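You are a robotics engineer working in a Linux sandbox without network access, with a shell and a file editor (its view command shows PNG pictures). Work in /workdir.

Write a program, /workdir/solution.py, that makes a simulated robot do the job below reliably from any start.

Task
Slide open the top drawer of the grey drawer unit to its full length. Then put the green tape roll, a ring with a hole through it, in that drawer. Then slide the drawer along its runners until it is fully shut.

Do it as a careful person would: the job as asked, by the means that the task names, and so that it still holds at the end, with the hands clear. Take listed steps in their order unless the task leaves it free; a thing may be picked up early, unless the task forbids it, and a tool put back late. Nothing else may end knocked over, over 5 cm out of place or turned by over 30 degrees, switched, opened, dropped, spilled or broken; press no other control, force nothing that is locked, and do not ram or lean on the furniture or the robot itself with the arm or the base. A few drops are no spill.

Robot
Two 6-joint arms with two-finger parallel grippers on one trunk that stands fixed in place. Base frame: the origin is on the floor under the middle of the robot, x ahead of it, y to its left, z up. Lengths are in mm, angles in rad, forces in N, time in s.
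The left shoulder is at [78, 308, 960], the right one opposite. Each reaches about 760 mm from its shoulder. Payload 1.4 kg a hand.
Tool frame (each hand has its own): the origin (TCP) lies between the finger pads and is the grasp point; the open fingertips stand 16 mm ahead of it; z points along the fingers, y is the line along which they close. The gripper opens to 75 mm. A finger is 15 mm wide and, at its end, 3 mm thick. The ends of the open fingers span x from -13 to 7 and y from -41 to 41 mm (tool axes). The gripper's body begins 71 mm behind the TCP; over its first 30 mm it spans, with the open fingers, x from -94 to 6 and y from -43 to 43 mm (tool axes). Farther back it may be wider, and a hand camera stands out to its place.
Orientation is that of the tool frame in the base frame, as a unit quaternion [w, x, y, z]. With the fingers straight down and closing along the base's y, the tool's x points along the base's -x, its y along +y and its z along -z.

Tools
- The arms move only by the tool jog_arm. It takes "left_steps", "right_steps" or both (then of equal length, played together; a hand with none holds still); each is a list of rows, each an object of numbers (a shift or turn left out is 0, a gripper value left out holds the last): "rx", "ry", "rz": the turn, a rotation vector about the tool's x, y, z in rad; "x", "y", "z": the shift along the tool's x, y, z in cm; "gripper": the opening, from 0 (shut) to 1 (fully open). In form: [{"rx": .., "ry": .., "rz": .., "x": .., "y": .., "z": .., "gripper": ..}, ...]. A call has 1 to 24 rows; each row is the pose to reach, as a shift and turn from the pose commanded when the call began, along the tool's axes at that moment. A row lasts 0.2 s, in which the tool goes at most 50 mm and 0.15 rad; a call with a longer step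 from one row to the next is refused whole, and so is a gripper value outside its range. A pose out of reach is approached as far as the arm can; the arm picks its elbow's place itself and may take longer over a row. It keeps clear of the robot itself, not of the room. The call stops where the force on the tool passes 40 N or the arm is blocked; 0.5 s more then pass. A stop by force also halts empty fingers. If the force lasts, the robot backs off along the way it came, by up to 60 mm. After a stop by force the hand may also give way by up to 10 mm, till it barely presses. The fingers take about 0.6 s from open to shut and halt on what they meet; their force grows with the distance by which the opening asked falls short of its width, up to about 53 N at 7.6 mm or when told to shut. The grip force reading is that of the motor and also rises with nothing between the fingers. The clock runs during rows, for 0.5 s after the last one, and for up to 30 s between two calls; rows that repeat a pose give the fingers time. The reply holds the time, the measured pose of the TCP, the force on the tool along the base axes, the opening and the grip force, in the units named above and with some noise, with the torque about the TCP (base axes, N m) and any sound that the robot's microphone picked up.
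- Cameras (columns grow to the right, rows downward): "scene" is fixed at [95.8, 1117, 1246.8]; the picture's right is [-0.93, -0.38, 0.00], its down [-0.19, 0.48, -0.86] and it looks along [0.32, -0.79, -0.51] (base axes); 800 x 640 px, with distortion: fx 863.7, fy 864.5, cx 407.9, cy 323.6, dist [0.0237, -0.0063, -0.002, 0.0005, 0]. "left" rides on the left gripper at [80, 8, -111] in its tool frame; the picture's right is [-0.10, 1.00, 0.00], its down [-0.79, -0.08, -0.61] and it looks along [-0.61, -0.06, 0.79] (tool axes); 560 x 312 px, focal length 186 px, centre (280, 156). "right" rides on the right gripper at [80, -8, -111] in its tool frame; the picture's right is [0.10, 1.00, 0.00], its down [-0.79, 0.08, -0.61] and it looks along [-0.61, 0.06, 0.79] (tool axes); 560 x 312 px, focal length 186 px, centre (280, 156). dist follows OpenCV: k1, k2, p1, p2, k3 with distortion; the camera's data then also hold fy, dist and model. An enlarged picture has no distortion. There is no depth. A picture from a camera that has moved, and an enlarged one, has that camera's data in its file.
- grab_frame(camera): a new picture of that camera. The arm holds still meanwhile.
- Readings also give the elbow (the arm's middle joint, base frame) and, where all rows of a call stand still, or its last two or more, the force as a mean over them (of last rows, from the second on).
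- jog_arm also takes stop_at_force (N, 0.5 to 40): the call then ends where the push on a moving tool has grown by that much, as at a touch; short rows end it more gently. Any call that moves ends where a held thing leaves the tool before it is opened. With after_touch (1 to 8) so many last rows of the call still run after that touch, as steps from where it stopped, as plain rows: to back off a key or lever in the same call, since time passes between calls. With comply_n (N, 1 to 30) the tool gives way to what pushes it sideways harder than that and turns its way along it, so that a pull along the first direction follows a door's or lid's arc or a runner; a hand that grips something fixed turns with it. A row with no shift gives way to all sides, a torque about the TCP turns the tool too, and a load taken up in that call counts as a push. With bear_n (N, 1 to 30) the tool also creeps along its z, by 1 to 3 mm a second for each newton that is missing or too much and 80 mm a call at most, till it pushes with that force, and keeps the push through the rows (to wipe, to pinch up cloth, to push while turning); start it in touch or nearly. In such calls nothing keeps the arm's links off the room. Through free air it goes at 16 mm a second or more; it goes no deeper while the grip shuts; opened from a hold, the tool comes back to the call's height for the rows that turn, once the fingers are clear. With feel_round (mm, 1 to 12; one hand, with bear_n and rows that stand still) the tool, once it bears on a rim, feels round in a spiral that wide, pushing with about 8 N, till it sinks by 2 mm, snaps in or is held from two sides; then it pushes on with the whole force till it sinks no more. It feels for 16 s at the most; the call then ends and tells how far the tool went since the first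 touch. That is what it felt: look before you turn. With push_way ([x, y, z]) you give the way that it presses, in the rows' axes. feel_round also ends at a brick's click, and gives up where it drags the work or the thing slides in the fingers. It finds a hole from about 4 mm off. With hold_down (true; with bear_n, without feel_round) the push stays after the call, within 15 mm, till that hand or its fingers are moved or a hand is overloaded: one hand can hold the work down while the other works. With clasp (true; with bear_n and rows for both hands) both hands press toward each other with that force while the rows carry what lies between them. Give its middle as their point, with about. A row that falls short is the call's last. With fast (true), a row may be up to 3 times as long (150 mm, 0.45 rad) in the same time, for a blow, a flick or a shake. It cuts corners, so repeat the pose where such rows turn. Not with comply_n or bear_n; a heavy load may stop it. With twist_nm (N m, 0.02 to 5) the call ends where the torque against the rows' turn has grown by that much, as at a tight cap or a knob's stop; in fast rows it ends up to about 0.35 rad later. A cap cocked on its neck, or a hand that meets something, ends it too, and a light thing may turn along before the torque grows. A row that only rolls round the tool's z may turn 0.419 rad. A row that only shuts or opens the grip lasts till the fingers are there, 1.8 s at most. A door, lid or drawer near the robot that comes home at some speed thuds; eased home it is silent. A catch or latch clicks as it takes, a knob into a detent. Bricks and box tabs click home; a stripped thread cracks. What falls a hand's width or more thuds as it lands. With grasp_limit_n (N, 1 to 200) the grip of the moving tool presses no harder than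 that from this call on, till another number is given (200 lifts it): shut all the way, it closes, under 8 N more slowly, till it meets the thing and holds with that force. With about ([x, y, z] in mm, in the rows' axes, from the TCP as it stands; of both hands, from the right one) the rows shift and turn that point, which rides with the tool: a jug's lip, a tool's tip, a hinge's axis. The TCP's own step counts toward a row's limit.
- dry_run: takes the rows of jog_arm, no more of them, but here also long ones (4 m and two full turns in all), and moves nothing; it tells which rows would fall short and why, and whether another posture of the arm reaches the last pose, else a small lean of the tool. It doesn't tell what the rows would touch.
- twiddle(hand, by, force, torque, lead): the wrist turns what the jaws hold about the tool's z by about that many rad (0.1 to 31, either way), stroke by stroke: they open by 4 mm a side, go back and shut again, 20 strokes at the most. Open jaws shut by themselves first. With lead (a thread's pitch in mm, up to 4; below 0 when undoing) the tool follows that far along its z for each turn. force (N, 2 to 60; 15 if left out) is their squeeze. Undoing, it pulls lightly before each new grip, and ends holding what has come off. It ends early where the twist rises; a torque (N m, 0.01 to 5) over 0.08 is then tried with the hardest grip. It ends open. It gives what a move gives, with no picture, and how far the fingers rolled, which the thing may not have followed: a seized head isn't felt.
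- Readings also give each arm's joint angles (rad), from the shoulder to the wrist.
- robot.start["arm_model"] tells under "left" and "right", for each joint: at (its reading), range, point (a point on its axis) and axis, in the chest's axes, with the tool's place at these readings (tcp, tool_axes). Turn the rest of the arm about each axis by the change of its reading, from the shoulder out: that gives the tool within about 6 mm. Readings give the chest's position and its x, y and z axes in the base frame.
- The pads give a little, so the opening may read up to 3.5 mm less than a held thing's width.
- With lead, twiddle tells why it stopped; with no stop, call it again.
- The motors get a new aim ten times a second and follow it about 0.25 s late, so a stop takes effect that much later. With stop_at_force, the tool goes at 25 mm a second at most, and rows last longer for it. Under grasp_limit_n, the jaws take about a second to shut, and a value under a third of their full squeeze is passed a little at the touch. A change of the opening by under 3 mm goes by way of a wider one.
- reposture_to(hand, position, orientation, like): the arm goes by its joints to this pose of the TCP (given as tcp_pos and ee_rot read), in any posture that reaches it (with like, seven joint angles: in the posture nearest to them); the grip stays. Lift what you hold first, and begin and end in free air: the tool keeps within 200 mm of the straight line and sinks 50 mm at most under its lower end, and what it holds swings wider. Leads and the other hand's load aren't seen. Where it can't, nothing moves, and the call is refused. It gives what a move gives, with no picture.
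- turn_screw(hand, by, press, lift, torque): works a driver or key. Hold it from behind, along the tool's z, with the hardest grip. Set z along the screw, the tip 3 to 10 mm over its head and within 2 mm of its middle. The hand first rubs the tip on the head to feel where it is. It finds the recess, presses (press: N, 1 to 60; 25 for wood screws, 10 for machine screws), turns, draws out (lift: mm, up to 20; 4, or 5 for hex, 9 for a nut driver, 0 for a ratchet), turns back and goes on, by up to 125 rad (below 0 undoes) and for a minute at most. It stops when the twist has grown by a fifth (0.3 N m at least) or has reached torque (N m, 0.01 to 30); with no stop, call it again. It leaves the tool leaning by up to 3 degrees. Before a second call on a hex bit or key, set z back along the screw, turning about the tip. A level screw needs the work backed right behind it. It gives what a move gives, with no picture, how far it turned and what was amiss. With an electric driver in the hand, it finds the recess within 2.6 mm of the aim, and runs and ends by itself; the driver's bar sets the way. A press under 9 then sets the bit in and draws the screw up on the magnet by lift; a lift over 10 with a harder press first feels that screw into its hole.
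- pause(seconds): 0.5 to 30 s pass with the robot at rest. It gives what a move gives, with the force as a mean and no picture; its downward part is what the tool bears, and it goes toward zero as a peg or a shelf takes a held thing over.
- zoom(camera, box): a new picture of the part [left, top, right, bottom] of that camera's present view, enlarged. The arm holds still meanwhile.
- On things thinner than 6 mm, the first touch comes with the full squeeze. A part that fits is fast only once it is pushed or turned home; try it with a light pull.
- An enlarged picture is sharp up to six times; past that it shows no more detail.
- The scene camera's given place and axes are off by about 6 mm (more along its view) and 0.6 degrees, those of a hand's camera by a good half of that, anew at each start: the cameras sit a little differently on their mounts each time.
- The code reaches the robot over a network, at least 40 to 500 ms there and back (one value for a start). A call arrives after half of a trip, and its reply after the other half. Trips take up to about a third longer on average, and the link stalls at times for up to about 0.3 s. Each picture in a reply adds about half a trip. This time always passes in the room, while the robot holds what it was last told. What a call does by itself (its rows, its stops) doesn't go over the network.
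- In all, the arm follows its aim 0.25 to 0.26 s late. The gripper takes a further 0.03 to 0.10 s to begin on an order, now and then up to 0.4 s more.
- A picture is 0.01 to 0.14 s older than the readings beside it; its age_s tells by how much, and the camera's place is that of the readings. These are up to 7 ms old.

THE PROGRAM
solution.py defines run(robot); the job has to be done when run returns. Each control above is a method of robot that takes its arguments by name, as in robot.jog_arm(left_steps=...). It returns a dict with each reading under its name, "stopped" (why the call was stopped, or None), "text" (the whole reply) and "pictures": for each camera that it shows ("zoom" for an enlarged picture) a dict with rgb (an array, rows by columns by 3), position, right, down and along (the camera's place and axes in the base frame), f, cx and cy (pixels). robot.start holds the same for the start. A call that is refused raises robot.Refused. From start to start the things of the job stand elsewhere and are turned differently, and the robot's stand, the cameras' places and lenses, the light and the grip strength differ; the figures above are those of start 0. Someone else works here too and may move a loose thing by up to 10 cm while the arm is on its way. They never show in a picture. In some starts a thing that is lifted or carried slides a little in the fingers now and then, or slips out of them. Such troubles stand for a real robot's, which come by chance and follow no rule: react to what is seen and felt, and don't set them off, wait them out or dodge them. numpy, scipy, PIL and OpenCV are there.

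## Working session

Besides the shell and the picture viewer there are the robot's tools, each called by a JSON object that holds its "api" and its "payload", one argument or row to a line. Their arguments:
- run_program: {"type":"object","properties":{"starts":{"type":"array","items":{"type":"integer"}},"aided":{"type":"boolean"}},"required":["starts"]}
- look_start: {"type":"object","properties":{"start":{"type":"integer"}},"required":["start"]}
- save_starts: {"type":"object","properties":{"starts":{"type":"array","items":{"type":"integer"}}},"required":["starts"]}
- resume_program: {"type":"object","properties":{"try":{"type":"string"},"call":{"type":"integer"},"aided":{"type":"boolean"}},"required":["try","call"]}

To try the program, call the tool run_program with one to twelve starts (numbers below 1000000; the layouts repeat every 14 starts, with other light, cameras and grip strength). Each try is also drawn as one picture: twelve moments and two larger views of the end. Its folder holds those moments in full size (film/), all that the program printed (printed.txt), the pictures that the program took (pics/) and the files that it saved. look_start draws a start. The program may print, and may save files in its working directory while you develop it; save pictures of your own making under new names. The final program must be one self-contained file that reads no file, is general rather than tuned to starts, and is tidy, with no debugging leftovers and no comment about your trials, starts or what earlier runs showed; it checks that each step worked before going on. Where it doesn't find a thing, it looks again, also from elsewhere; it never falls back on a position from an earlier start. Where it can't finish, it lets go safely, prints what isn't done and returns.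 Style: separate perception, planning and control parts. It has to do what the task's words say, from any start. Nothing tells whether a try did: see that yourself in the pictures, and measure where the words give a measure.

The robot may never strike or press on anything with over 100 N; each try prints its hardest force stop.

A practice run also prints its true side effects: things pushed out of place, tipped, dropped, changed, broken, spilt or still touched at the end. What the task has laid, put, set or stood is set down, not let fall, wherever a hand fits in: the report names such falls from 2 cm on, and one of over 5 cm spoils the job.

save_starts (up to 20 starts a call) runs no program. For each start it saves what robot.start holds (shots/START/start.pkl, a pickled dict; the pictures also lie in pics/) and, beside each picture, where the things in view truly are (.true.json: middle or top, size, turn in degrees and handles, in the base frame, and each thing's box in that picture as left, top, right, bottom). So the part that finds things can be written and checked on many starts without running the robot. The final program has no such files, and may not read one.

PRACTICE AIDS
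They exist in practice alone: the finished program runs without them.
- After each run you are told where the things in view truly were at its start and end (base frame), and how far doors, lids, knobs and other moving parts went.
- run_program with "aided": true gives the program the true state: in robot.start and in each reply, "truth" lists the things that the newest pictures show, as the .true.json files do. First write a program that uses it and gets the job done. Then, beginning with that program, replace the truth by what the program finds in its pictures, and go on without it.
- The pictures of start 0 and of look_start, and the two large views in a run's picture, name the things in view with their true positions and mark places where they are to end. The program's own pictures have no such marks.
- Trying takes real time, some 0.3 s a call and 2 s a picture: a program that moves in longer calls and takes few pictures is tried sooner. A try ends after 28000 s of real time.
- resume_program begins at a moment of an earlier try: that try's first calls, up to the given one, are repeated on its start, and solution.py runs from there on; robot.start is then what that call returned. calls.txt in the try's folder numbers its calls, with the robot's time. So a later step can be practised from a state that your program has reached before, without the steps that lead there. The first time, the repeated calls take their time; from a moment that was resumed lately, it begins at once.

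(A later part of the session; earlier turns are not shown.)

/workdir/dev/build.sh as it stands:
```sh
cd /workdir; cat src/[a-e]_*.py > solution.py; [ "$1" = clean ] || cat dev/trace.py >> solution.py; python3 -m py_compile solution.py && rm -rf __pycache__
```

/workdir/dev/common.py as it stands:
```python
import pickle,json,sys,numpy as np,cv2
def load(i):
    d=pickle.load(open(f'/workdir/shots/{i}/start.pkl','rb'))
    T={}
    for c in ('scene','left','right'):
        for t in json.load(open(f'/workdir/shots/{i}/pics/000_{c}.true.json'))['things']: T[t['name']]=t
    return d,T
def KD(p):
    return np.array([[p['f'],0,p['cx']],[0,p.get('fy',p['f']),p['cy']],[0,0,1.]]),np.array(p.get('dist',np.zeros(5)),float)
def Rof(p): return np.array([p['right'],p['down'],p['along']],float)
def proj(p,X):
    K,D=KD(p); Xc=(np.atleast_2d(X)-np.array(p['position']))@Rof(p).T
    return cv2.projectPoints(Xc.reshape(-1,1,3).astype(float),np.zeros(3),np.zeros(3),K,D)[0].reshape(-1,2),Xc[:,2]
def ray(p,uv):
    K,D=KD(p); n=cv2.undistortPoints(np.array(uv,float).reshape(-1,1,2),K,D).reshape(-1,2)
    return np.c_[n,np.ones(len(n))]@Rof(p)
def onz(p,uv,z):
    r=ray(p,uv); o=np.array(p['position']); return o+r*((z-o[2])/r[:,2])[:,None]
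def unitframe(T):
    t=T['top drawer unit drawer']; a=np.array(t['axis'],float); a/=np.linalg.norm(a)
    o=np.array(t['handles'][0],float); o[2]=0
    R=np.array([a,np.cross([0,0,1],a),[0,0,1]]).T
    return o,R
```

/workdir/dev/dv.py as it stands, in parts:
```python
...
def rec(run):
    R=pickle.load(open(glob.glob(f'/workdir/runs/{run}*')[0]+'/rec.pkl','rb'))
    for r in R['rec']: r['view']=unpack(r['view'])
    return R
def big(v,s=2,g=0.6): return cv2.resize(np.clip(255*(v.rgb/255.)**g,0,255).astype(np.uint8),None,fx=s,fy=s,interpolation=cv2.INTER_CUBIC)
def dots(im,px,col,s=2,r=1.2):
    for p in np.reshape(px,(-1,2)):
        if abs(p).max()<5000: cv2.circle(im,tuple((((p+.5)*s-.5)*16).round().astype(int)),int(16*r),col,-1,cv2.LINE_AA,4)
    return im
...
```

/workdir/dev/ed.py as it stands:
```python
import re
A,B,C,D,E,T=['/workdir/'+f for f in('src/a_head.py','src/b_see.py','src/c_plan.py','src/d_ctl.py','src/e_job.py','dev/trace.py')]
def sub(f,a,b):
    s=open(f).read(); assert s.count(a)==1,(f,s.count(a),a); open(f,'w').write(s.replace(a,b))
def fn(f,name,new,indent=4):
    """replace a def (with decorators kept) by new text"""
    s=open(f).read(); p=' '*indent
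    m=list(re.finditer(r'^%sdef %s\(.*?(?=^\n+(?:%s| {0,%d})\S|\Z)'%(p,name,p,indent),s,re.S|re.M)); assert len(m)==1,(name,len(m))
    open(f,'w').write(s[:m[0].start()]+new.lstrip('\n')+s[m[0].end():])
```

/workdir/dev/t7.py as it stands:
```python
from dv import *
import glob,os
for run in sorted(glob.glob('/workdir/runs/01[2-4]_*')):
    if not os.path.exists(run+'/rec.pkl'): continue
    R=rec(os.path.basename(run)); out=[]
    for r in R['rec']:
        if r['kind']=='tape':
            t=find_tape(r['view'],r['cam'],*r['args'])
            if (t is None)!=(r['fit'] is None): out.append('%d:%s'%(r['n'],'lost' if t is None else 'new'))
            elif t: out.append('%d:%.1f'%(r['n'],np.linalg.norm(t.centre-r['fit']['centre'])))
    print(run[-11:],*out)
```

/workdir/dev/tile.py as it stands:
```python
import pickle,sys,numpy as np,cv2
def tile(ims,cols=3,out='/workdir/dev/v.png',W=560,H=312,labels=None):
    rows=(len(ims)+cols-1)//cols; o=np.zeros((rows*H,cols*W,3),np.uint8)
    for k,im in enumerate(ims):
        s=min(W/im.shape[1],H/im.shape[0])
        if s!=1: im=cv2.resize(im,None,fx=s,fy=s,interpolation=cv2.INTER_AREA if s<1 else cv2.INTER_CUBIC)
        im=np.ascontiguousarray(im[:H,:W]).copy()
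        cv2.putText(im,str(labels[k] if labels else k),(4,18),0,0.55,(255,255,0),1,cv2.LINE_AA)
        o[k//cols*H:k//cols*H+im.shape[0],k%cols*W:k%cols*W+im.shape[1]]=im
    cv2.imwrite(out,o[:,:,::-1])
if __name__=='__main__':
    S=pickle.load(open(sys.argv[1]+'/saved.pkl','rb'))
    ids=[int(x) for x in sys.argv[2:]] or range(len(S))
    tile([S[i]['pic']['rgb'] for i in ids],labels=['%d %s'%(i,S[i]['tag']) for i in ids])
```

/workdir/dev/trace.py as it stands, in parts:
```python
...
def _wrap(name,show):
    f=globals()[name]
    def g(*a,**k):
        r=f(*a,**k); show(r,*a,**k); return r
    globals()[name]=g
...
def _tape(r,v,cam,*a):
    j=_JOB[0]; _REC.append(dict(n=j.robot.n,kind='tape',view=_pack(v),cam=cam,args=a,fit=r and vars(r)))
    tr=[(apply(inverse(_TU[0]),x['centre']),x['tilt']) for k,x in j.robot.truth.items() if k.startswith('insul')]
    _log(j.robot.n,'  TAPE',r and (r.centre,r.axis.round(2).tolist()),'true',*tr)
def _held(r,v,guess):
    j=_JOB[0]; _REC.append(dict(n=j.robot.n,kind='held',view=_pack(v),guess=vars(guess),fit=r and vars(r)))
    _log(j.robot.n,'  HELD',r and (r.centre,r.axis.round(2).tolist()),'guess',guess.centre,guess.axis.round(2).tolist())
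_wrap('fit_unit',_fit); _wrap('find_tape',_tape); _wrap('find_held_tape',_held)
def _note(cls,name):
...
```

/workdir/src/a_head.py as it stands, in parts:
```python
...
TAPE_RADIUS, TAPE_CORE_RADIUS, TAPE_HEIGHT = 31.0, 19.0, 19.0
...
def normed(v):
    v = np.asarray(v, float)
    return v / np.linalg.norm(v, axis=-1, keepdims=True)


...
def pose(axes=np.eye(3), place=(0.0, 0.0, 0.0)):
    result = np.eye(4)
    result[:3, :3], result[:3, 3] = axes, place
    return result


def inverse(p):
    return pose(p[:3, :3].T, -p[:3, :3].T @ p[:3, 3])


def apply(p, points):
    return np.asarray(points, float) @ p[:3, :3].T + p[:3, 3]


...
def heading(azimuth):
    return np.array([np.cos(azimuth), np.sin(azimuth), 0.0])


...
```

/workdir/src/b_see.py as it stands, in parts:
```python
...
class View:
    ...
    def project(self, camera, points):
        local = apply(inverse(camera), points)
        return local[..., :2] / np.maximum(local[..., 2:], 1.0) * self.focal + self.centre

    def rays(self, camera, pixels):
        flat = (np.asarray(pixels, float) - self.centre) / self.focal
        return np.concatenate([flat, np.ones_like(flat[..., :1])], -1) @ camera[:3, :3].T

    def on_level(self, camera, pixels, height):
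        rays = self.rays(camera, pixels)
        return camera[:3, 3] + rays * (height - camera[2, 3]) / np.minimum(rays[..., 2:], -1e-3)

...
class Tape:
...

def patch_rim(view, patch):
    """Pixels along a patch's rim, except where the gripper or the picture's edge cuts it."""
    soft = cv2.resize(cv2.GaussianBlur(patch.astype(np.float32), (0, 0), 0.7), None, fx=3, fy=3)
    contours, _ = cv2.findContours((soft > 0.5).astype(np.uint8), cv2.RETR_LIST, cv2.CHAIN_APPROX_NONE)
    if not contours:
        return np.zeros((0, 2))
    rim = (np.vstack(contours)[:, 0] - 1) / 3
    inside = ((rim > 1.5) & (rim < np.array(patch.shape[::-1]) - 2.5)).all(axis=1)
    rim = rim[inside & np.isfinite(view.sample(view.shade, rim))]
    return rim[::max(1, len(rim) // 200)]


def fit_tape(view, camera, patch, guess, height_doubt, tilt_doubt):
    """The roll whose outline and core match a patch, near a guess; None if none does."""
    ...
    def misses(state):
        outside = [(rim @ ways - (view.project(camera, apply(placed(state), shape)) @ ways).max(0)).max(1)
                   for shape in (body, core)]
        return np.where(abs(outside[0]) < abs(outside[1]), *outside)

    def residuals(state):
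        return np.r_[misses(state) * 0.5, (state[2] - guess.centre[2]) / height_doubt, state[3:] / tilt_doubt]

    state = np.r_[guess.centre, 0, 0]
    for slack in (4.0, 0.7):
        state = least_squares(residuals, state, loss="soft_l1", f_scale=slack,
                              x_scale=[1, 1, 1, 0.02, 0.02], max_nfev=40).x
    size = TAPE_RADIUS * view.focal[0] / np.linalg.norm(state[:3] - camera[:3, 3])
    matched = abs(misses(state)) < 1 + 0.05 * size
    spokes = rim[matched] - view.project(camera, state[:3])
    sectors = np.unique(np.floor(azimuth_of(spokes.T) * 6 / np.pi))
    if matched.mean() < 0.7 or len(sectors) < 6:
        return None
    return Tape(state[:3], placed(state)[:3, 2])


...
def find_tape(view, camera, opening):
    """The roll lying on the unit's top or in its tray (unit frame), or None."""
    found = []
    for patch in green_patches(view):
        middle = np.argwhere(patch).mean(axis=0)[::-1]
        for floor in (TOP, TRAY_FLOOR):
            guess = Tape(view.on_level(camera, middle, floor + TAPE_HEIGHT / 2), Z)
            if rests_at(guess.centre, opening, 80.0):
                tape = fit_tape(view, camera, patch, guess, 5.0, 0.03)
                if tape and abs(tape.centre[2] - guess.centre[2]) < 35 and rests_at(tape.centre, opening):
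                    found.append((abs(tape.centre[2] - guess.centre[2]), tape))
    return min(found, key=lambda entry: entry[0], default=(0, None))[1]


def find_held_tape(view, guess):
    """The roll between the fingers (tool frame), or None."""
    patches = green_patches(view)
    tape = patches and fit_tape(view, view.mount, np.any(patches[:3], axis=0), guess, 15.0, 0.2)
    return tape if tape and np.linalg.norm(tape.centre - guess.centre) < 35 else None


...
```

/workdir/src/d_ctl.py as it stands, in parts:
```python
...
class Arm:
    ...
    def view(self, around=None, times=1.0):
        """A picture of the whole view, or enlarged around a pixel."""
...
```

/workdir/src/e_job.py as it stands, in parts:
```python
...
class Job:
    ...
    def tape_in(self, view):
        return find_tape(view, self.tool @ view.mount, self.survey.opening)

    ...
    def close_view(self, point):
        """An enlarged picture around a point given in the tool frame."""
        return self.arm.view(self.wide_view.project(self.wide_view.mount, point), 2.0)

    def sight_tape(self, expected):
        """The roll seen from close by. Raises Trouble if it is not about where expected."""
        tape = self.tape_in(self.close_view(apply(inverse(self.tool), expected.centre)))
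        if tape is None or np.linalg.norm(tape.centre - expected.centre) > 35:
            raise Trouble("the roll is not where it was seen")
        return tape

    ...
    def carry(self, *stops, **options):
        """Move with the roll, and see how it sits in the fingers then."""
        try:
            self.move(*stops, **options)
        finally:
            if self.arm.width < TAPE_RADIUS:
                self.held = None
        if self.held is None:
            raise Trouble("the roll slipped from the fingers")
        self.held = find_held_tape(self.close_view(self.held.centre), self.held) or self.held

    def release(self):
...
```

```bash
cd /workdir/dev && python3 - <<'EOF'
from ed import *
fn(B,'green_patches','''
def green_patches(view):
    """Masks of the green patches in a picture, largest first; each takes in the paler green beside it."""
    red, green, blue = np.moveaxis(cv2.GaussianBlur(view.rgb.astype(np.float32), (0, 0), 0.6), 2, 0)
    cast = np.median(green) / np.array([np.median(red), np.median(blue)])
    red, blue = red * np.clip(cast[0], 0.85, 1.15), blue * np.clip(cast[1], 0.85, 1.15)
    greenness = (green - np.maximum(red, blue)) / (green + 15)
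    strong = greenness > 0.16
    mask = (strong | ndimage.binary_erosion(greenness > 0.09)) & (view.hidden == 0)
    labels, count = ndimage.label(ndimage.binary_opening(strong, np.ones((2, 2))))
    sizes = np.bincount(labels.ravel(), minlength=count + 1)[1:]
    return [ndimage.binary_dilation(labels == i + 1, iterations=int(np.sqrt(sizes[i]) / 2), mask=mask)
            for i in np.argsort(-sizes)[:6] if sizes[i] >= 20]
''',0)
EOF
python3 t7.py; cat > t6.py <<'EOF'
from dv import *
ims=[]
for run,ns in (('014_start2',(94,80)),('013_start2',(80,85)),('013_start7',(91,101))):
  R=rec(run)
  for r in R['rec']:
    if r['kind']=='tape' and r['n'] in ns:
        v=r['view']; im=big(v,1)
        t=find_tape(v,r['cam'],*r['args']); print(r['n'],t,r['fit'])
        for p in green_patches(v)[:3]:
            dots(im,patch_rim(v,p),(255,0,0),1,1.0)
        ims.append(im)
tile(ims)
EOF
python3 t6.py
```

```text
/012_start3 41:1.3 45:0.6 48:0.6 52:0.7 65:1.0
/013_start0 55:2.7 59:0.5 61:0.5 64:0.4 69:0.7 72:0.6 75:0.8 87:1.5
013_start11 59:1.2 64:0.2 67:0.3 70:1.3 84:3.7
013_start12 57:1.1 63:0.5 67:1.4 76:0.5 81:0.2 86:0.3 90:0.7 106:1.7
/013_start2 69:4.0 74:0.7 77:0.2 80:1.3 85:1.1 89:1.2 96:0.7 101:0.4 103:0.3 105:0.7 118:1.8
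/013_start6 45:1.0 50:0.3 56:0.1 62:0.6 76:2.6
/013_start7 74:0.6 80:0.9 84:1.6 91:0.5 97:0.4 99:0.6 101:2.0 113:3.9
/014_start2 80:1.2 88:0.2 91:0.3 94:39.8 98:0.4 102:0.5 108:0.5 115:0.6 120:0.4 122:0.4 125:0.6 139:1.6
/014_start7 67:0.5 72:1.1 76:2.2 82:0.7 88:0.6 91:0.5 93:1.2 106:7.7
80 Tape(centre=array([-366. ,  -93.3,  607.8]), axis=array([ 0.1, -0. ,  1. ])) {'centre': array([-366.6,  -93.1,  606.8]), 'axis': array([ 0.1, -0. ,  1. ])}
94 Tape(centre=array([-336.3, -100.7,  608.7]), axis=array([-0.3,  0.1,  1. ])) {'centre': array([-372.8,  -91.8,  595.8]), 'axis': array([-0.4,  0.2,  0.9])}
80 Tape(centre=array([-442.5, -106.3,  612.3]), axis=array([0.1, 0. , 1. ])) {'centre': array([-443.3, -106.8,  611.4]), 'axis': array([0.1, 0. , 1. ])}
85 Tape(centre=array([-441. , -110.7,  611.7]), axis=array([ 0.1, -0. ,  1. ])) {'centre': array([-441.9, -110.8,  611. ]), 'axis': array([ 0.1, -0. ,  1. ])}
91 Tape(centre=array([-108.8,   54.8,  608.3]), axis=array([ 0.1, -0. ,  1. ])) {'centre': array([-109.2,   55. ,  608.1]), 'axis': array([ 0.1, -0. ,  1. ])}
101 Tape(centre=array([-107.4,   50.6,  610.2]), axis=array([-0., -0.,  1.])) {'centre': array([-109.1,   50.1,  609.3]), 'axis': array([-0., -0.,  1.])}
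```

View /workdir/dev/v.png

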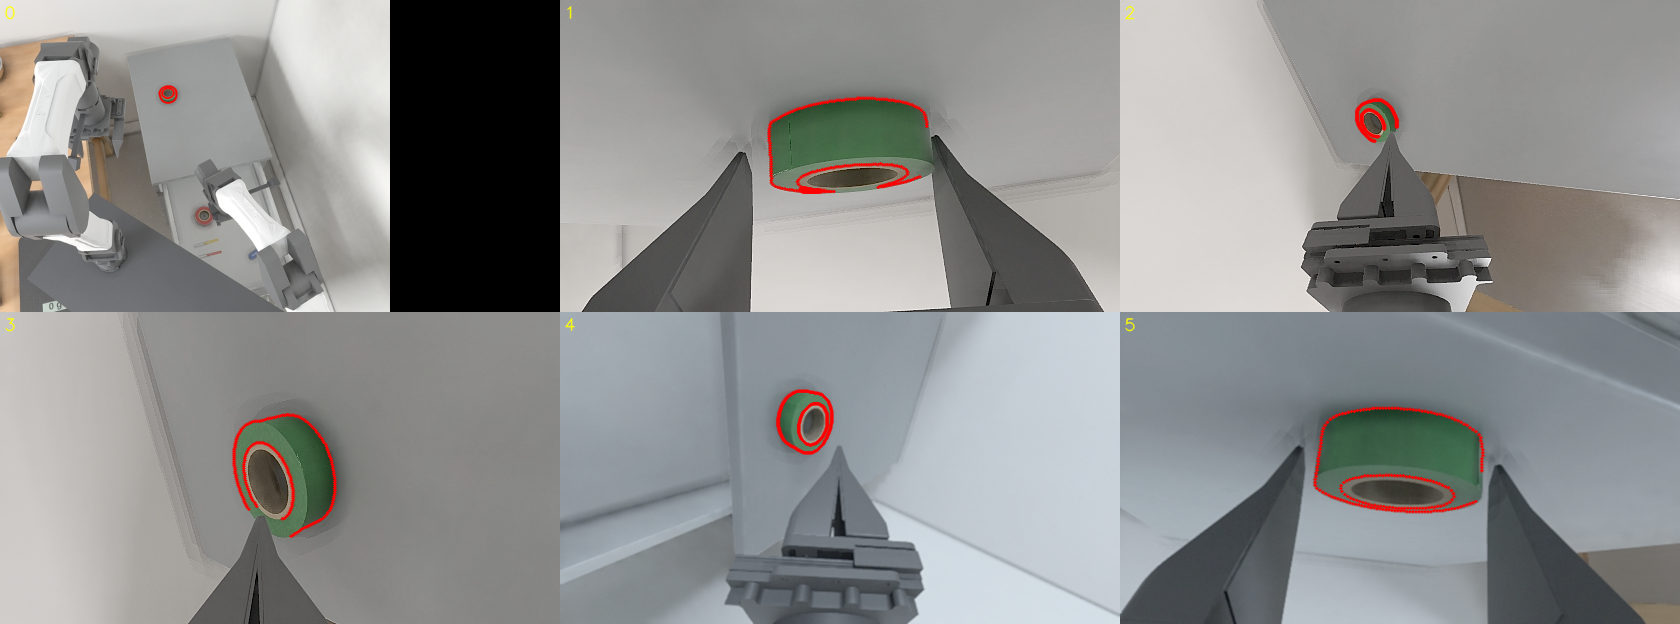

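```bash
cd /workdir/dev && cat > t6.py <<'EOF'
from dv import *
R=rec('014_start2')
r=[r for r in R['rec'] if r['kind']=='tape' and r['n']==94][0]
v=r['view']; cam=r['cam']; print(cam[:3,3])
p=green_patches(v)[0]
g=v.on_level(cam,np.argwhere(p).mean(0)[::-1],609.5); print('guess',g)
np.set_printoptions(precision=2)
for c in (g,np.array([-370,-89,605.5]),np.array([-370,-89,609.5])):
    print(fit_tape(v,cam,p,Tape(c,Z),5.0,0.03), fit_tape(v,cam,p,Tape(c,Z),5.0,0.1))
EOF
python3 t6.py
```

```text
[-238.4 -153.2  637.6]
guess [-334.5 -109.5  609.5]
Tape(centre=array([-336.31, -100.75,  608.73]), axis=array([-0.28,  0.1 ,  0.95])) Tape(centre=array([-336.4 , -100.87,  608.71]), axis=array([-0.28,  0.1 ,  0.95]))
Tape(centre=array([-370.92,  -93.53,  604.56]), axis=array([ 0.03, -0.04,  1.  ])) Tape(centre=array([-370.94,  -93.51,  604.55]), axis=array([ 0.03, -0.04,  1.  ]))
Tape(centre=array([-370.91,  -93.53,  604.56]), axis=array([ 0.03, -0.04,  1.  ])) Tape(centre=array([-370.94,  -93.52,  604.56]), axis=array([ 0.03, -0.04,  1.  ]))
```

```bash
cd /workdir/dev && python3 - <<'EOF'
from ed import *
fn(B,'find_held_tape','''
def find_tape_near(view, camera, guess, height_doubt, tilt_doubt):
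    """The roll about where a guess has it, or None."""
    expected, size = view.project(camera, guess.centre), view.size_of(camera, guess.centre, TAPE_RADIUS)
    near = [patch for patch in green_patches(view) if np.linalg.norm(middle_of(patch) - expected) < 2 * size]
    tape = fit_tape(view, camera, np.any(near, axis=0), guess, height_doubt, tilt_doubt) if near else None
    return tape if tape and np.linalg.norm(tape.centre - guess.centre) < 35 else None
''',0)
sub(B,'''    def rays(self, camera, pixels):''','''    def size_of(self, camera, point, length):
        """How many pixels a length at a point spans."""
        return length * self.focal[0] / np.linalg.norm(point - camera[:3, 3])

    def rays(self, camera, pixels):''')
sub(B,'''    size = TAPE_RADIUS * view.focal[0] / np.linalg.norm(state[:3] - camera[:3, 3])
    matched = abs(misses(state)) < 1 + 0.05 * size
''','''    matched = abs(misses(state)) < 1 + view.size_of(camera, state[:3], 1.6)
''')
sub(B,'''def patch_rim(view, patch):''','''def middle_of(patch):
    return np.argwhere(patch).mean(axis=0)[::-1]


def patch_rim(view, patch):''')
sub(B,'''        middle = np.argwhere(patch).mean(axis=0)[::-1]
''','')
sub(B,'view.on_level(camera, middle, floor','view.on_level(camera, middle_of(patch), floor')
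sub(E,'''        tape = self.tape_in(self.close_view(apply(inverse(self.tool), expected.centre)))
        if tape is None or np.linalg.norm(tape.centre - expected.centre) > 35:
''','''        view = self.close_view(apply(inverse(self.tool), expected.centre))
        tape = find_tape_near(view, self.tool @ view.mount, expected, 5.0, 0.03)
        if tape is None:
''')
sub(E,'''        self.held = find_held_tape(self.close_view(self.held.centre), self.held) or self.held
''','''        view = self.close_view(self.held.centre)
        self.held = find_tape_near(view, view.mount, self.held, 15.0, 0.2) or self.held
''')
sub(T,'''def _held(r,v,guess):
    j=_JOB[0];''','''def _held(r,v,cam,guess,hd,td):
    if td<0.1: return _tape(r,v,cam,_JOB[0].survey.opening)
    j=_JOB[0];''')
sub(T,"_wrap('find_held_tape',_held)","_wrap('find_tape_near',_held)")
EOF
cat > t7.py <<'EOF'
from dv import *
import glob,os
rng=np.random.default_rng(0)
for run in sorted(glob.glob('/workdir/runs/01[2-4]_*')):
    if not os.path.exists(run+'/rec.pkl'): continue
    R=rec(os.path.basename(run)); out=[]
    for r in R['rec']:
        if r['kind']=='tape' and r['fit'] and r['view'].focal[0]>300 and r['view'].tool is not None:
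            ds=[]
            for k in range(5):
                c=r['fit']['centre'].copy(); c[2]=609.5; c+=22*heading(k*1.26)
                t=find_tape_near(r['view'],r['cam'],Tape(c,Z),5.0,0.03)
                ds.append(99 if t is None else np.linalg.norm(t.centre-r['fit']['centre']))
            out.append('%d:%.0f-%.0f'%(r['n'],min(ds),max(ds)))
        if r['kind']=='held':
            t=find_tape_near(r['view'],r['view'].mount,Tape(**r['guess']),15.,.2)
            out.append('H%s'%(t and r['fit'] and round(np.linalg.norm(t.centre-r['fit']['centre']),1)))
    print(run[-11:],*out)
EOF
python3 t7.py; cd ..; sh dev/build.sh
```

```text
/012_start3 45:1-1 48:1-1 52:1-1 H0.3 H1.1
/013_start0 59:0-0 61:1-99 69:1-1 72:1-1 75:1-1 H0.4 H1.1
013_start11 64:0-99 67:0-99 70:1-99 H0.8 H12.6
013_start12 63:0-99 67:1-99 81:0-99 86:0-99 90:1-99 H0.3 H1.7
/013_start2 74:1-99 77:0-5 85:1-99 89:1-99 101:0-99 103:0-99 105:1-99 H0.2 H1.0
/013_start6 50:0-99 56:0-99 62:1-99 H0.5 H5.0
/013_start7 80:1-99 84:2-99 97:0-99 99:1-99 101:2-99 H0.7 H2.0
/014_start2 88:0-0 91:0-0 94:9-99 102:0-0 108:0-99 120:0-0 122:0-0 125:1-1 H0.3 H0.9
/014_start7 72:1-99 76:2-99 88:1-99 91:0-99 93:1-99 H1.3 H2.2
```

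```bash
cd /workdir/dev && python3 - <<'EOF'
from ed import *
sub(B,'''    state = np.r_[guess.centre, 0, 0]
''','''    eye = camera[:3, 3]
    toward = normed(view.rays(camera, middle_of(patch)))
    state = np.r_[eye + toward * np.linalg.norm(guess.centre - eye), 0, 0]
''')
EOF
python3 t7.py
```

```text
/012_start3 45:1-1 48:1-1 52:1-1 H0.3 H1.1
/013_start0 59:0-0 61:0-1 69:1-1 72:1-1 75:1-1 H0.4 H1.1
013_start11 64:0-1 67:0-5 70:1-1 H0.8 H12.6
013_start12 63:0-0 67:1-1 81:0-0 86:0-0 90:1-1 H0.3 H1.7
/013_start2 74:1-1 77:0-0 85:1-1 89:1-1 101:0-0 103:0-0 105:1-1 H0.2 H1.0
/013_start6 50:0-0 56:0-0 62:1-1 H0.5 H4.7
/013_start7 80:1-1 84:2-2 97:0-0 99:1-1 101:2-2 H0.7 H2.0
/014_start2 88:0-0 91:0-0 94:9-9 102:0-0 108:0-0 120:0-0 122:0-0 125:1-1 H0.3 H0.9
/014_start7 72:1-1 76:2-2 88:1-1 91:0-0 93:1-2 H1.3 H2.2
```

```bash
cd /workdir/dev && cat > t6.py <<'EOF'
from dv import *
np.set_printoptions(precision=2)
ims=[]
ring = np.array([heading(a) for a in np.linspace(0, 2 * np.pi, 60, endpoint=False)])
for run in ('013_start11','013_start6','014_start7'):
  R=rec(run)
  for r in R['rec']:
    if r['kind']=='held':
        v=r['view']; im=big(v,1)
        t=find_tape_near(v,v.mount,Tape(**r['guess']),15.,.2); print(r['n'],t,r['fit'])
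        for p in green_patches(v)[:3]:
            dots(im,patch_rim(v,p),(255,0,0),1,1.0)
        P=pose(Rotation.align_vectors([t.axis],[Z])[0].as_matrix(),t.centre)
        dots(im,v.project(v.mount,apply(P,np.vstack([ring*31+Z*z for z in(-9.5,9.5)]))),(255,255,0),1,1.0)
        ims.append(im)
tile(ims,2)
EOF
python3 t6.py; cd ..; sh dev/build.sh
```

```text
74 Tape(centre=array([ 4.57, -0.34, 11.94]), axis=array([-0.73,  0.08, -0.67])) {'centre': array([ 5.32, -0.43, 12.26]), 'axis': array([-0.76,  0.08, -0.65])}
76 Tape(centre=array([ 3.66, -0.6 , 14.77]), axis=array([-0.73,  0.08, -0.68])) {'centre': array([-1.24, -2.61, 26.18]), 'axis': array([-0.76,  0.09, -0.65])}
66 Tape(centre=array([-2.08,  0.15, 11.54]), axis=array([-0.55,  0.01, -0.83])) {'centre': array([-2.32,  0.08, 11.93]), 'axis': array([-0.55,  0.02, -0.83])}
70 Tape(centre=array([-2.78,  0.02, 15.28]), axis=array([-0.56, -0.02, -0.83])) {'centre': array([-4.38, -3.08, 18.4 ]), 'axis': array([-0.56,  0.06, -0.83])}
97 Tape(centre=array([ 0.59,  0.99, 14.21]), axis=array([-0.59, -0.01, -0.81])) {'centre': array([ 0.1 ,  0.99, 15.38]), 'axis': array([-0.59, -0.  , -0.81])}
100 Tape(centre=array([-0.74,  1.06, 16.35]), axis=array([-0.58, -0.01, -0.81])) {'centre': array([-1.55,  2.09, 18.1 ]), 'axis': array([-0.59, -0.03, -0.81])}
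```

View /workdir/dev/v.png

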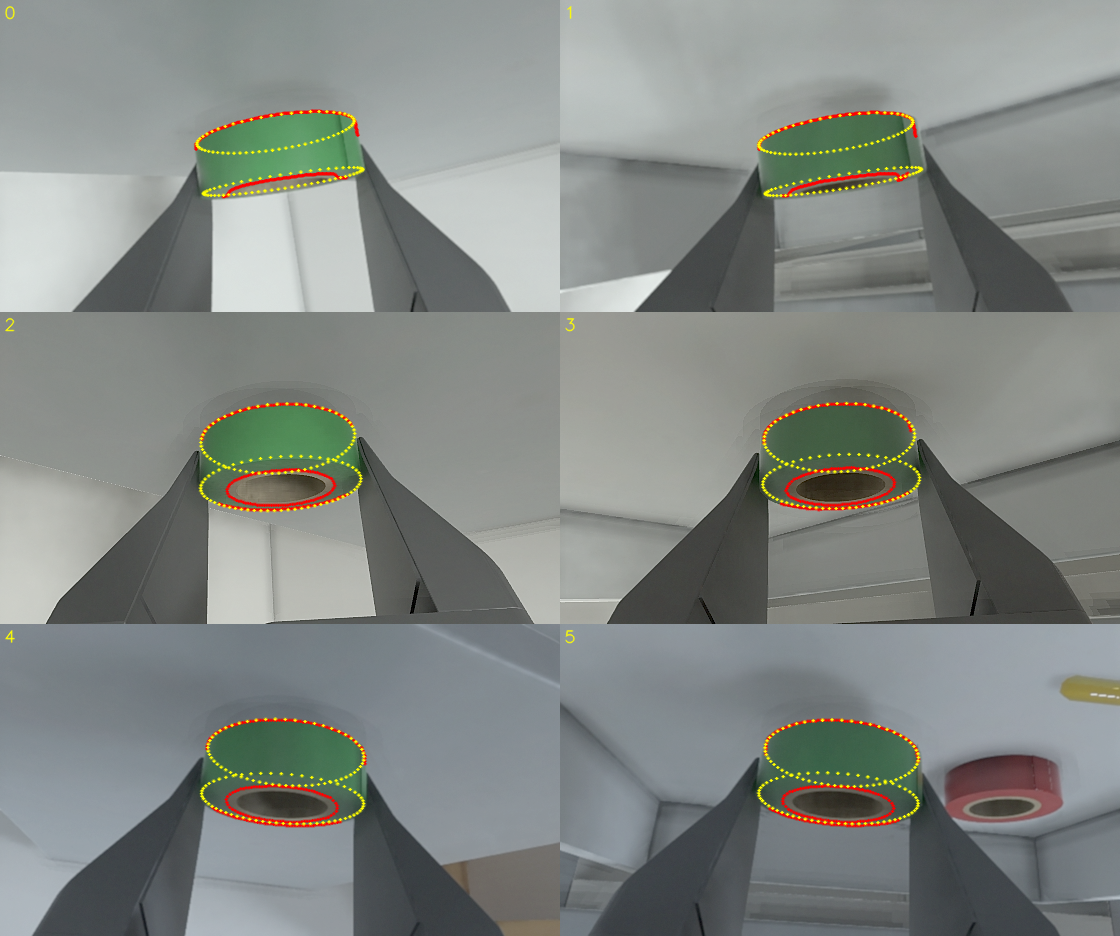

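{"api": "run_program", "payload": {
  "starts": [1,4,5,8,10,13],
  "aided": true
}}

```text
start 1: the program ran to its end; ended at 193 s after 137 calls; force stops 0; side effects: none; picture: runs/015_start1/film.png
truly, at the start (base frame, mm): top drawer unit drawer middle [647.0, 435.0, 503.0], slid to 0.0 (shut 0.0, open 455.0); insulating tape middle [622.0, 450.0, 609.0], turned 59.0 degrees; pliers middle [158.0, 615.0, 758.0], turned 15.0 degrees; parts scale middle [-7.0, 467.0, 759.0], turned -45.0 degrees; cell tester middle [233.0, 763.0, 759.0], turned -45.0 degrees; pencil middle [322.0, 781.0, 754.0], turned -37.0 degrees; pen pot middle [410.0, 820.0, 799.0], turned -45.0 degrees
truly, at the end (base frame, mm): top drawer unit drawer middle [325.0, 113.0, 503.0], slid to 454.6 (shut 0.0, open 455.0); insulating tape middle [492.0, 182.0, 500.0], turned 62.0 degrees; top drawer unit drawer inside top [368.0, 156.0, 490.0], turned -45.0 degrees; usb stick middle [333.0, 7.0, 495.0], turned -25.0 degrees; block battery middle [396.0, 57.0, 515.0], turned -45.0 degrees; pliers middle [158.0, 615.0, 758.0], turned 15.0 degrees; mini screwdriver middle [287.0, 183.0, 494.0], turned -45.0 degrees; mini screwdriver middle [315.0, 211.0, 494.0], turned -42.0 degrees; parts scale middle [-7.0, 467.0, 759.0], turned -45.0 degrees; insulating tape middle [391.0, 263.0, 500.0], turned -45.0 degrees; cell tester middle [233.0, 763.0, 759.0], turned -45.0 degrees
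truly, parts that move: top drawer unit drawer slides from 0 (shut) to 455 (open) mm: 0 at the start, 0 to 455 on the way, 454.6 at the end; middle drawer unit drawer slides from 0 (shut) to 455 (open) mm: 0 at the start, 0 to 0 on the way, 0 at the end
Done: find the drawer unit
Done: open the top drawer fully
Done: put the green tape roll in the drawer
  no clear way for the right arm
  no clear way for the right arm
  no clear way for the right arm
  no clear way for the right arm
Not done: shut the drawer

start 4: the program ran to its end; ended at 161 s after 134 calls; force stops 0; side effects: none; picture: runs/015_start4/film.png
truly, at the start (base frame, mm): top drawer unit drawer middle [647.0, 435.0, 503.0], slid to 0.0 (shut 0.0, open 455.0); insulating tape middle [549.0, 534.0, 609.0], turned -94.0 degrees; pliers middle [158.0, 615.0, 758.0], turned 15.0 degrees; pencil middle [322.0, 781.0, 754.0], turned -37.0 degrees; cell tester middle [233.0, 763.0, 759.0], turned -45.0 degrees; parts scale middle [-7.0, 467.0, 759.0], turned -45.0 degrees
truly, at the end (base frame, mm): top drawer unit drawer middle [325.0, 113.0, 503.0], slid to 455.0 (shut 0.0, open 455.0); insulating tape middle [378.0, 282.0, 500.0], turned -95.0 degrees; top drawer unit drawer inside top [368.0, 156.0, 490.0], turned -45.0 degrees; pliers middle [158.0, 615.0, 758.0], turned 15.0 degrees; insulating tape middle [262.0, 134.0, 500.0], turned -45.0 degrees; parts scale middle [-7.0, 467.0, 759.0], turned -45.0 degrees; mini screwdriver middle [186.0, 82.0, 494.0], turned -42.0 degrees; usb stick middle [332.0, 7.0, 495.0], turned -25.0 degrees; block battery middle [396.0, 57.0, 515.0], turned -45.0 degrees; mini screwdriver middle [158.0, 54.0, 494.0], turned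 -45.0 degrees; cell tester middle [233.0, 763.0, 759.0], turned -45.0 degrees; pencil middle [322.0, 781.0, 754.0], turned -37.0 degrees
truly, parts that move: top drawer unit drawer slides from 0 (shut) to 455 (open) mm: 0 at the start, 0 to 455 on the way, 455 at the end; middle drawer unit drawer slides from 0 (shut) to 455 (open) mm: 0 at the start, 0 to 0 on the way, 0 at the end
Done: find the drawer unit
Done: open the top drawer fully
Done: put the green tape roll in the drawer
  no clear way for the right arm
  no clear way for the right arm
  no clear way for the right arm
  no clear way for the right arm
Not done: shut the drawer

start 5: the program ran to its end; ended at 151 s after 127 calls; force stops 0; side effects: none; picture: runs/015_start5/film.png
truly, at the start (base frame, mm): top drawer unit drawer middle [647.0, 435.0, 503.0], slid to 0.0 (shut 0.0, open 455.0); insulating tape middle [575.0, 506.0, 609.0], turned 61.0 degrees; parts scale middle [-7.0, 467.0, 759.0], turned -45.0 degrees
truly, at the end (base frame, mm): top drawer unit drawer middle [325.0, 113.0, 503.0], slid to 455.0 (shut 0.0, open 455.0); insulating tape middle [388.0, 259.0, 500.0], turned 61.0 degrees; top drawer unit drawer inside top [368.0, 156.0, 490.0], turned -45.0 degrees; parts scale middle [-7.0, 467.0, 759.0], turned -45.0 degrees; usb stick middle [332.0, 7.0, 495.0], turned -25.0 degrees; block battery middle [396.0, 57.0, 515.0], turned -45.0 degrees; mini screwdriver middle [179.0, 160.0, 494.0], turned -45.0 degrees; mini screwdriver middle [207.0, 189.0, 494.0], turned -42.0 degrees; insulating tape middle [280.0, 243.0, 500.0], turned -45.0 degrees
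truly, parts that move: top drawer unit drawer slides from 0 (shut) to 455 (open) mm: 0 at the start, 0 to 455 on the way, 455 at the end; middle drawer unit drawer slides from 0 (shut) to 455 (open) mm: 0 at the start, 0 to 0 on the way, 0 at the end
Done: find the drawer unit
Done: open the top drawer fully
Done: put the green tape roll in the drawer
  no clear way for the right arm
  no clear way for the right arm
  no clear way for the right arm
  no clear way for the right arm
Not done: shut the drawer

start 8: the program ran to its end; ended at 155 s after 131 calls; force stops 0; side effects: none; picture: runs/015_start8/film.png
truly, at the start (base frame, mm): top drawer unit drawer middle [647.0, 435.0, 503.0], slid to 0.0 (shut 0.0, open 455.0); insulating tape middle [531.0, 535.0, 609.0], turned 87.0 degrees; pliers middle [158.0, 615.0, 758.0], turned 15.0 degrees; parts scale middle [-7.0, 467.0, 759.0], turned -45.0 degrees; pencil middle [322.0, 781.0, 754.0], turned -37.0 degrees
truly, at the end (base frame, mm): top drawer unit drawer middle [325.0, 113.0, 503.0], slid to 455.0 (shut 0.0, open 455.0); insulating tape middle [462.0, 185.0, 500.0], turned 88.0 degrees; top drawer unit drawer inside top [368.0, 156.0, 490.0], turned -45.0 degrees; pliers middle [158.0, 615.0, 758.0], turned 15.0 degrees; usb stick middle [332.0, 7.0, 495.0], turned -25.0 degrees; block battery middle [396.0, 57.0, 515.0], turned -45.0 degrees; parts scale middle [-7.0, 467.0, 759.0], turned -45.0 degrees; mini screwdriver middle [307.0, 203.0, 494.0], turned -45.0 degrees; mini screwdriver middle [335.0, 231.0, 494.0], turned -42.0 degrees; insulating tape middle [410.0, 283.0, 500.0], turned -45.0 degrees
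truly, parts that move: top drawer unit drawer slides from 0 (shut) to 455 (open) mm: 0 at the start, 0 to 455 on the way, 455 at the end; middle drawer unit drawer slides from 0 (shut) to 455 (open) mm: 0 at the start, 0 to 0 on the way, 0 at the end
Done: find the drawer unit
Done: open the top drawer fully
Done: put the green tape roll in the drawer
  no clear way for the right arm
  no clear way for the right arm
  no clear way for the right arm
  no clear way for the right arm
Not done: shut the drawer

start 10: the program ran to its end; ended at 167 s after 130 calls; force stops 0; side effects: none; picture: runs/015_start10/film.png
truly, at the start (base frame, mm): top drawer unit drawer middle [647.0, 435.0, 503.0], slid to 0.0 (shut 0.0, open 455.0); insulating tape middle [662.0, 417.0, 609.0], turned 89.0 degrees; parts scale middle [-7.0, 467.0, 759.0], turned -45.0 degrees
truly, at the end (base frame, mm): top drawer unit drawer middle [325.0, 113.0, 503.0], slid to 455.0 (shut 0.0, open 455.0); insulating tape middle [510.0, 200.0, 500.0], turned 103.0 degrees; top drawer unit drawer inside top [368.0, 156.0, 490.0], turned -45.0 degrees; block battery middle [396.0, 57.0, 515.0], turned -45.0 degrees; usb stick middle [332.0, 7.0, 495.0], turned -25.0 degrees; parts scale middle [-7.0, 467.0, 759.0], turned -45.0 degrees; mini screwdriver middle [268.0, 164.0, 494.0], turned -45.0 degrees; mini screwdriver middle [296.0, 192.0, 494.0], turned -42.0 degrees; insulating tape middle [372.0, 245.0, 500.0], turned -45.0 degrees
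truly, parts that move: top drawer unit drawer slides from 0 (shut) to 455 (open) mm: 0 at the start, 0 to 455 on the way, 455 at the end; middle drawer unit drawer slides from 0 (shut) to 455 (open) mm: 0 at the start, 0 to 0 on the way, 0 at the end
Done: find the drawer unit
Done: open the top drawer fully
Done: put the green tape roll in the drawer
  no clear way for the right arm
  no clear way for the right arm
  no clear way for the right arm
  no clear way for the right arm
Not done: shut the drawer

start 13: the program ran to its end; ended at 185 s after 140 calls; force stops 0; side effects: none; picture: runs/015_start13/film.png
truly, at the start (base frame, mm): top drawer unit drawer middle [647.0, 435.0, 503.0], slid to 0.0 (shut 0.0, open 455.0); insulating tape middle [663.0, 432.0, 609.0], turned 146.0 degrees; pliers middle [158.0, 615.0, 758.0], turned 15.0 degrees; parts scale middle [-7.0, 467.0, 759.0], turned -45.0 degrees; pencil middle [322.0, 781.0, 754.0], turned -37.0 degrees; pen pot middle [410.0, 820.0, 799.0], turned -45.0 degrees
truly, at the end (base frame, mm): top drawer unit drawer middle [325.0, 113.0, 503.0], slid to 455.0 (shut 0.0, open 455.0); insulating tape middle [423.0, 273.0, 500.0], turned 147.0 degrees; top drawer unit drawer inside top [368.0, 156.0, 490.0], turned -45.0 degrees; pliers middle [158.0, 615.0, 758.0], turned 15.0 degrees; parts scale middle [-7.0, 467.0, 759.0], turned -45.0 degrees; usb stick middle [332.0, 7.0, 495.0], turned -25.0 degrees; block battery middle [396.0, 57.0, 515.0], turned -45.0 degrees; insulating tape middle [261.0, 134.0, 500.0], turned -45.0 degrees; mini screwdriver middle [185.0, 81.0, 494.0], turned -42.0 degrees; mini screwdriver middle [157.0, 53.0, 494.0], turned -45.0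 degrees; pencil middle [322.0, 781.0, 754.0], turned -37.0 degrees
truly, parts that move: top drawer unit drawer slides from 0 (shut) to 455 (open) mm: 0 at the start, 0 to 455 on the way, 455 at the end; middle drawer unit drawer slides from 0 (shut) to 455 (open) mm: 0 at the start, 0 to 0 on the way, 0 at the end
Done: find the drawer unit
  the left arm did not reach its goal
Done: open the top drawer fully
Done: put the green tape roll in the drawer
  no clear way for the right arm
  no clear way for the right arm
  no clear way for the right arm
  no clear way for the right arm
Not done: shut the drawer
```

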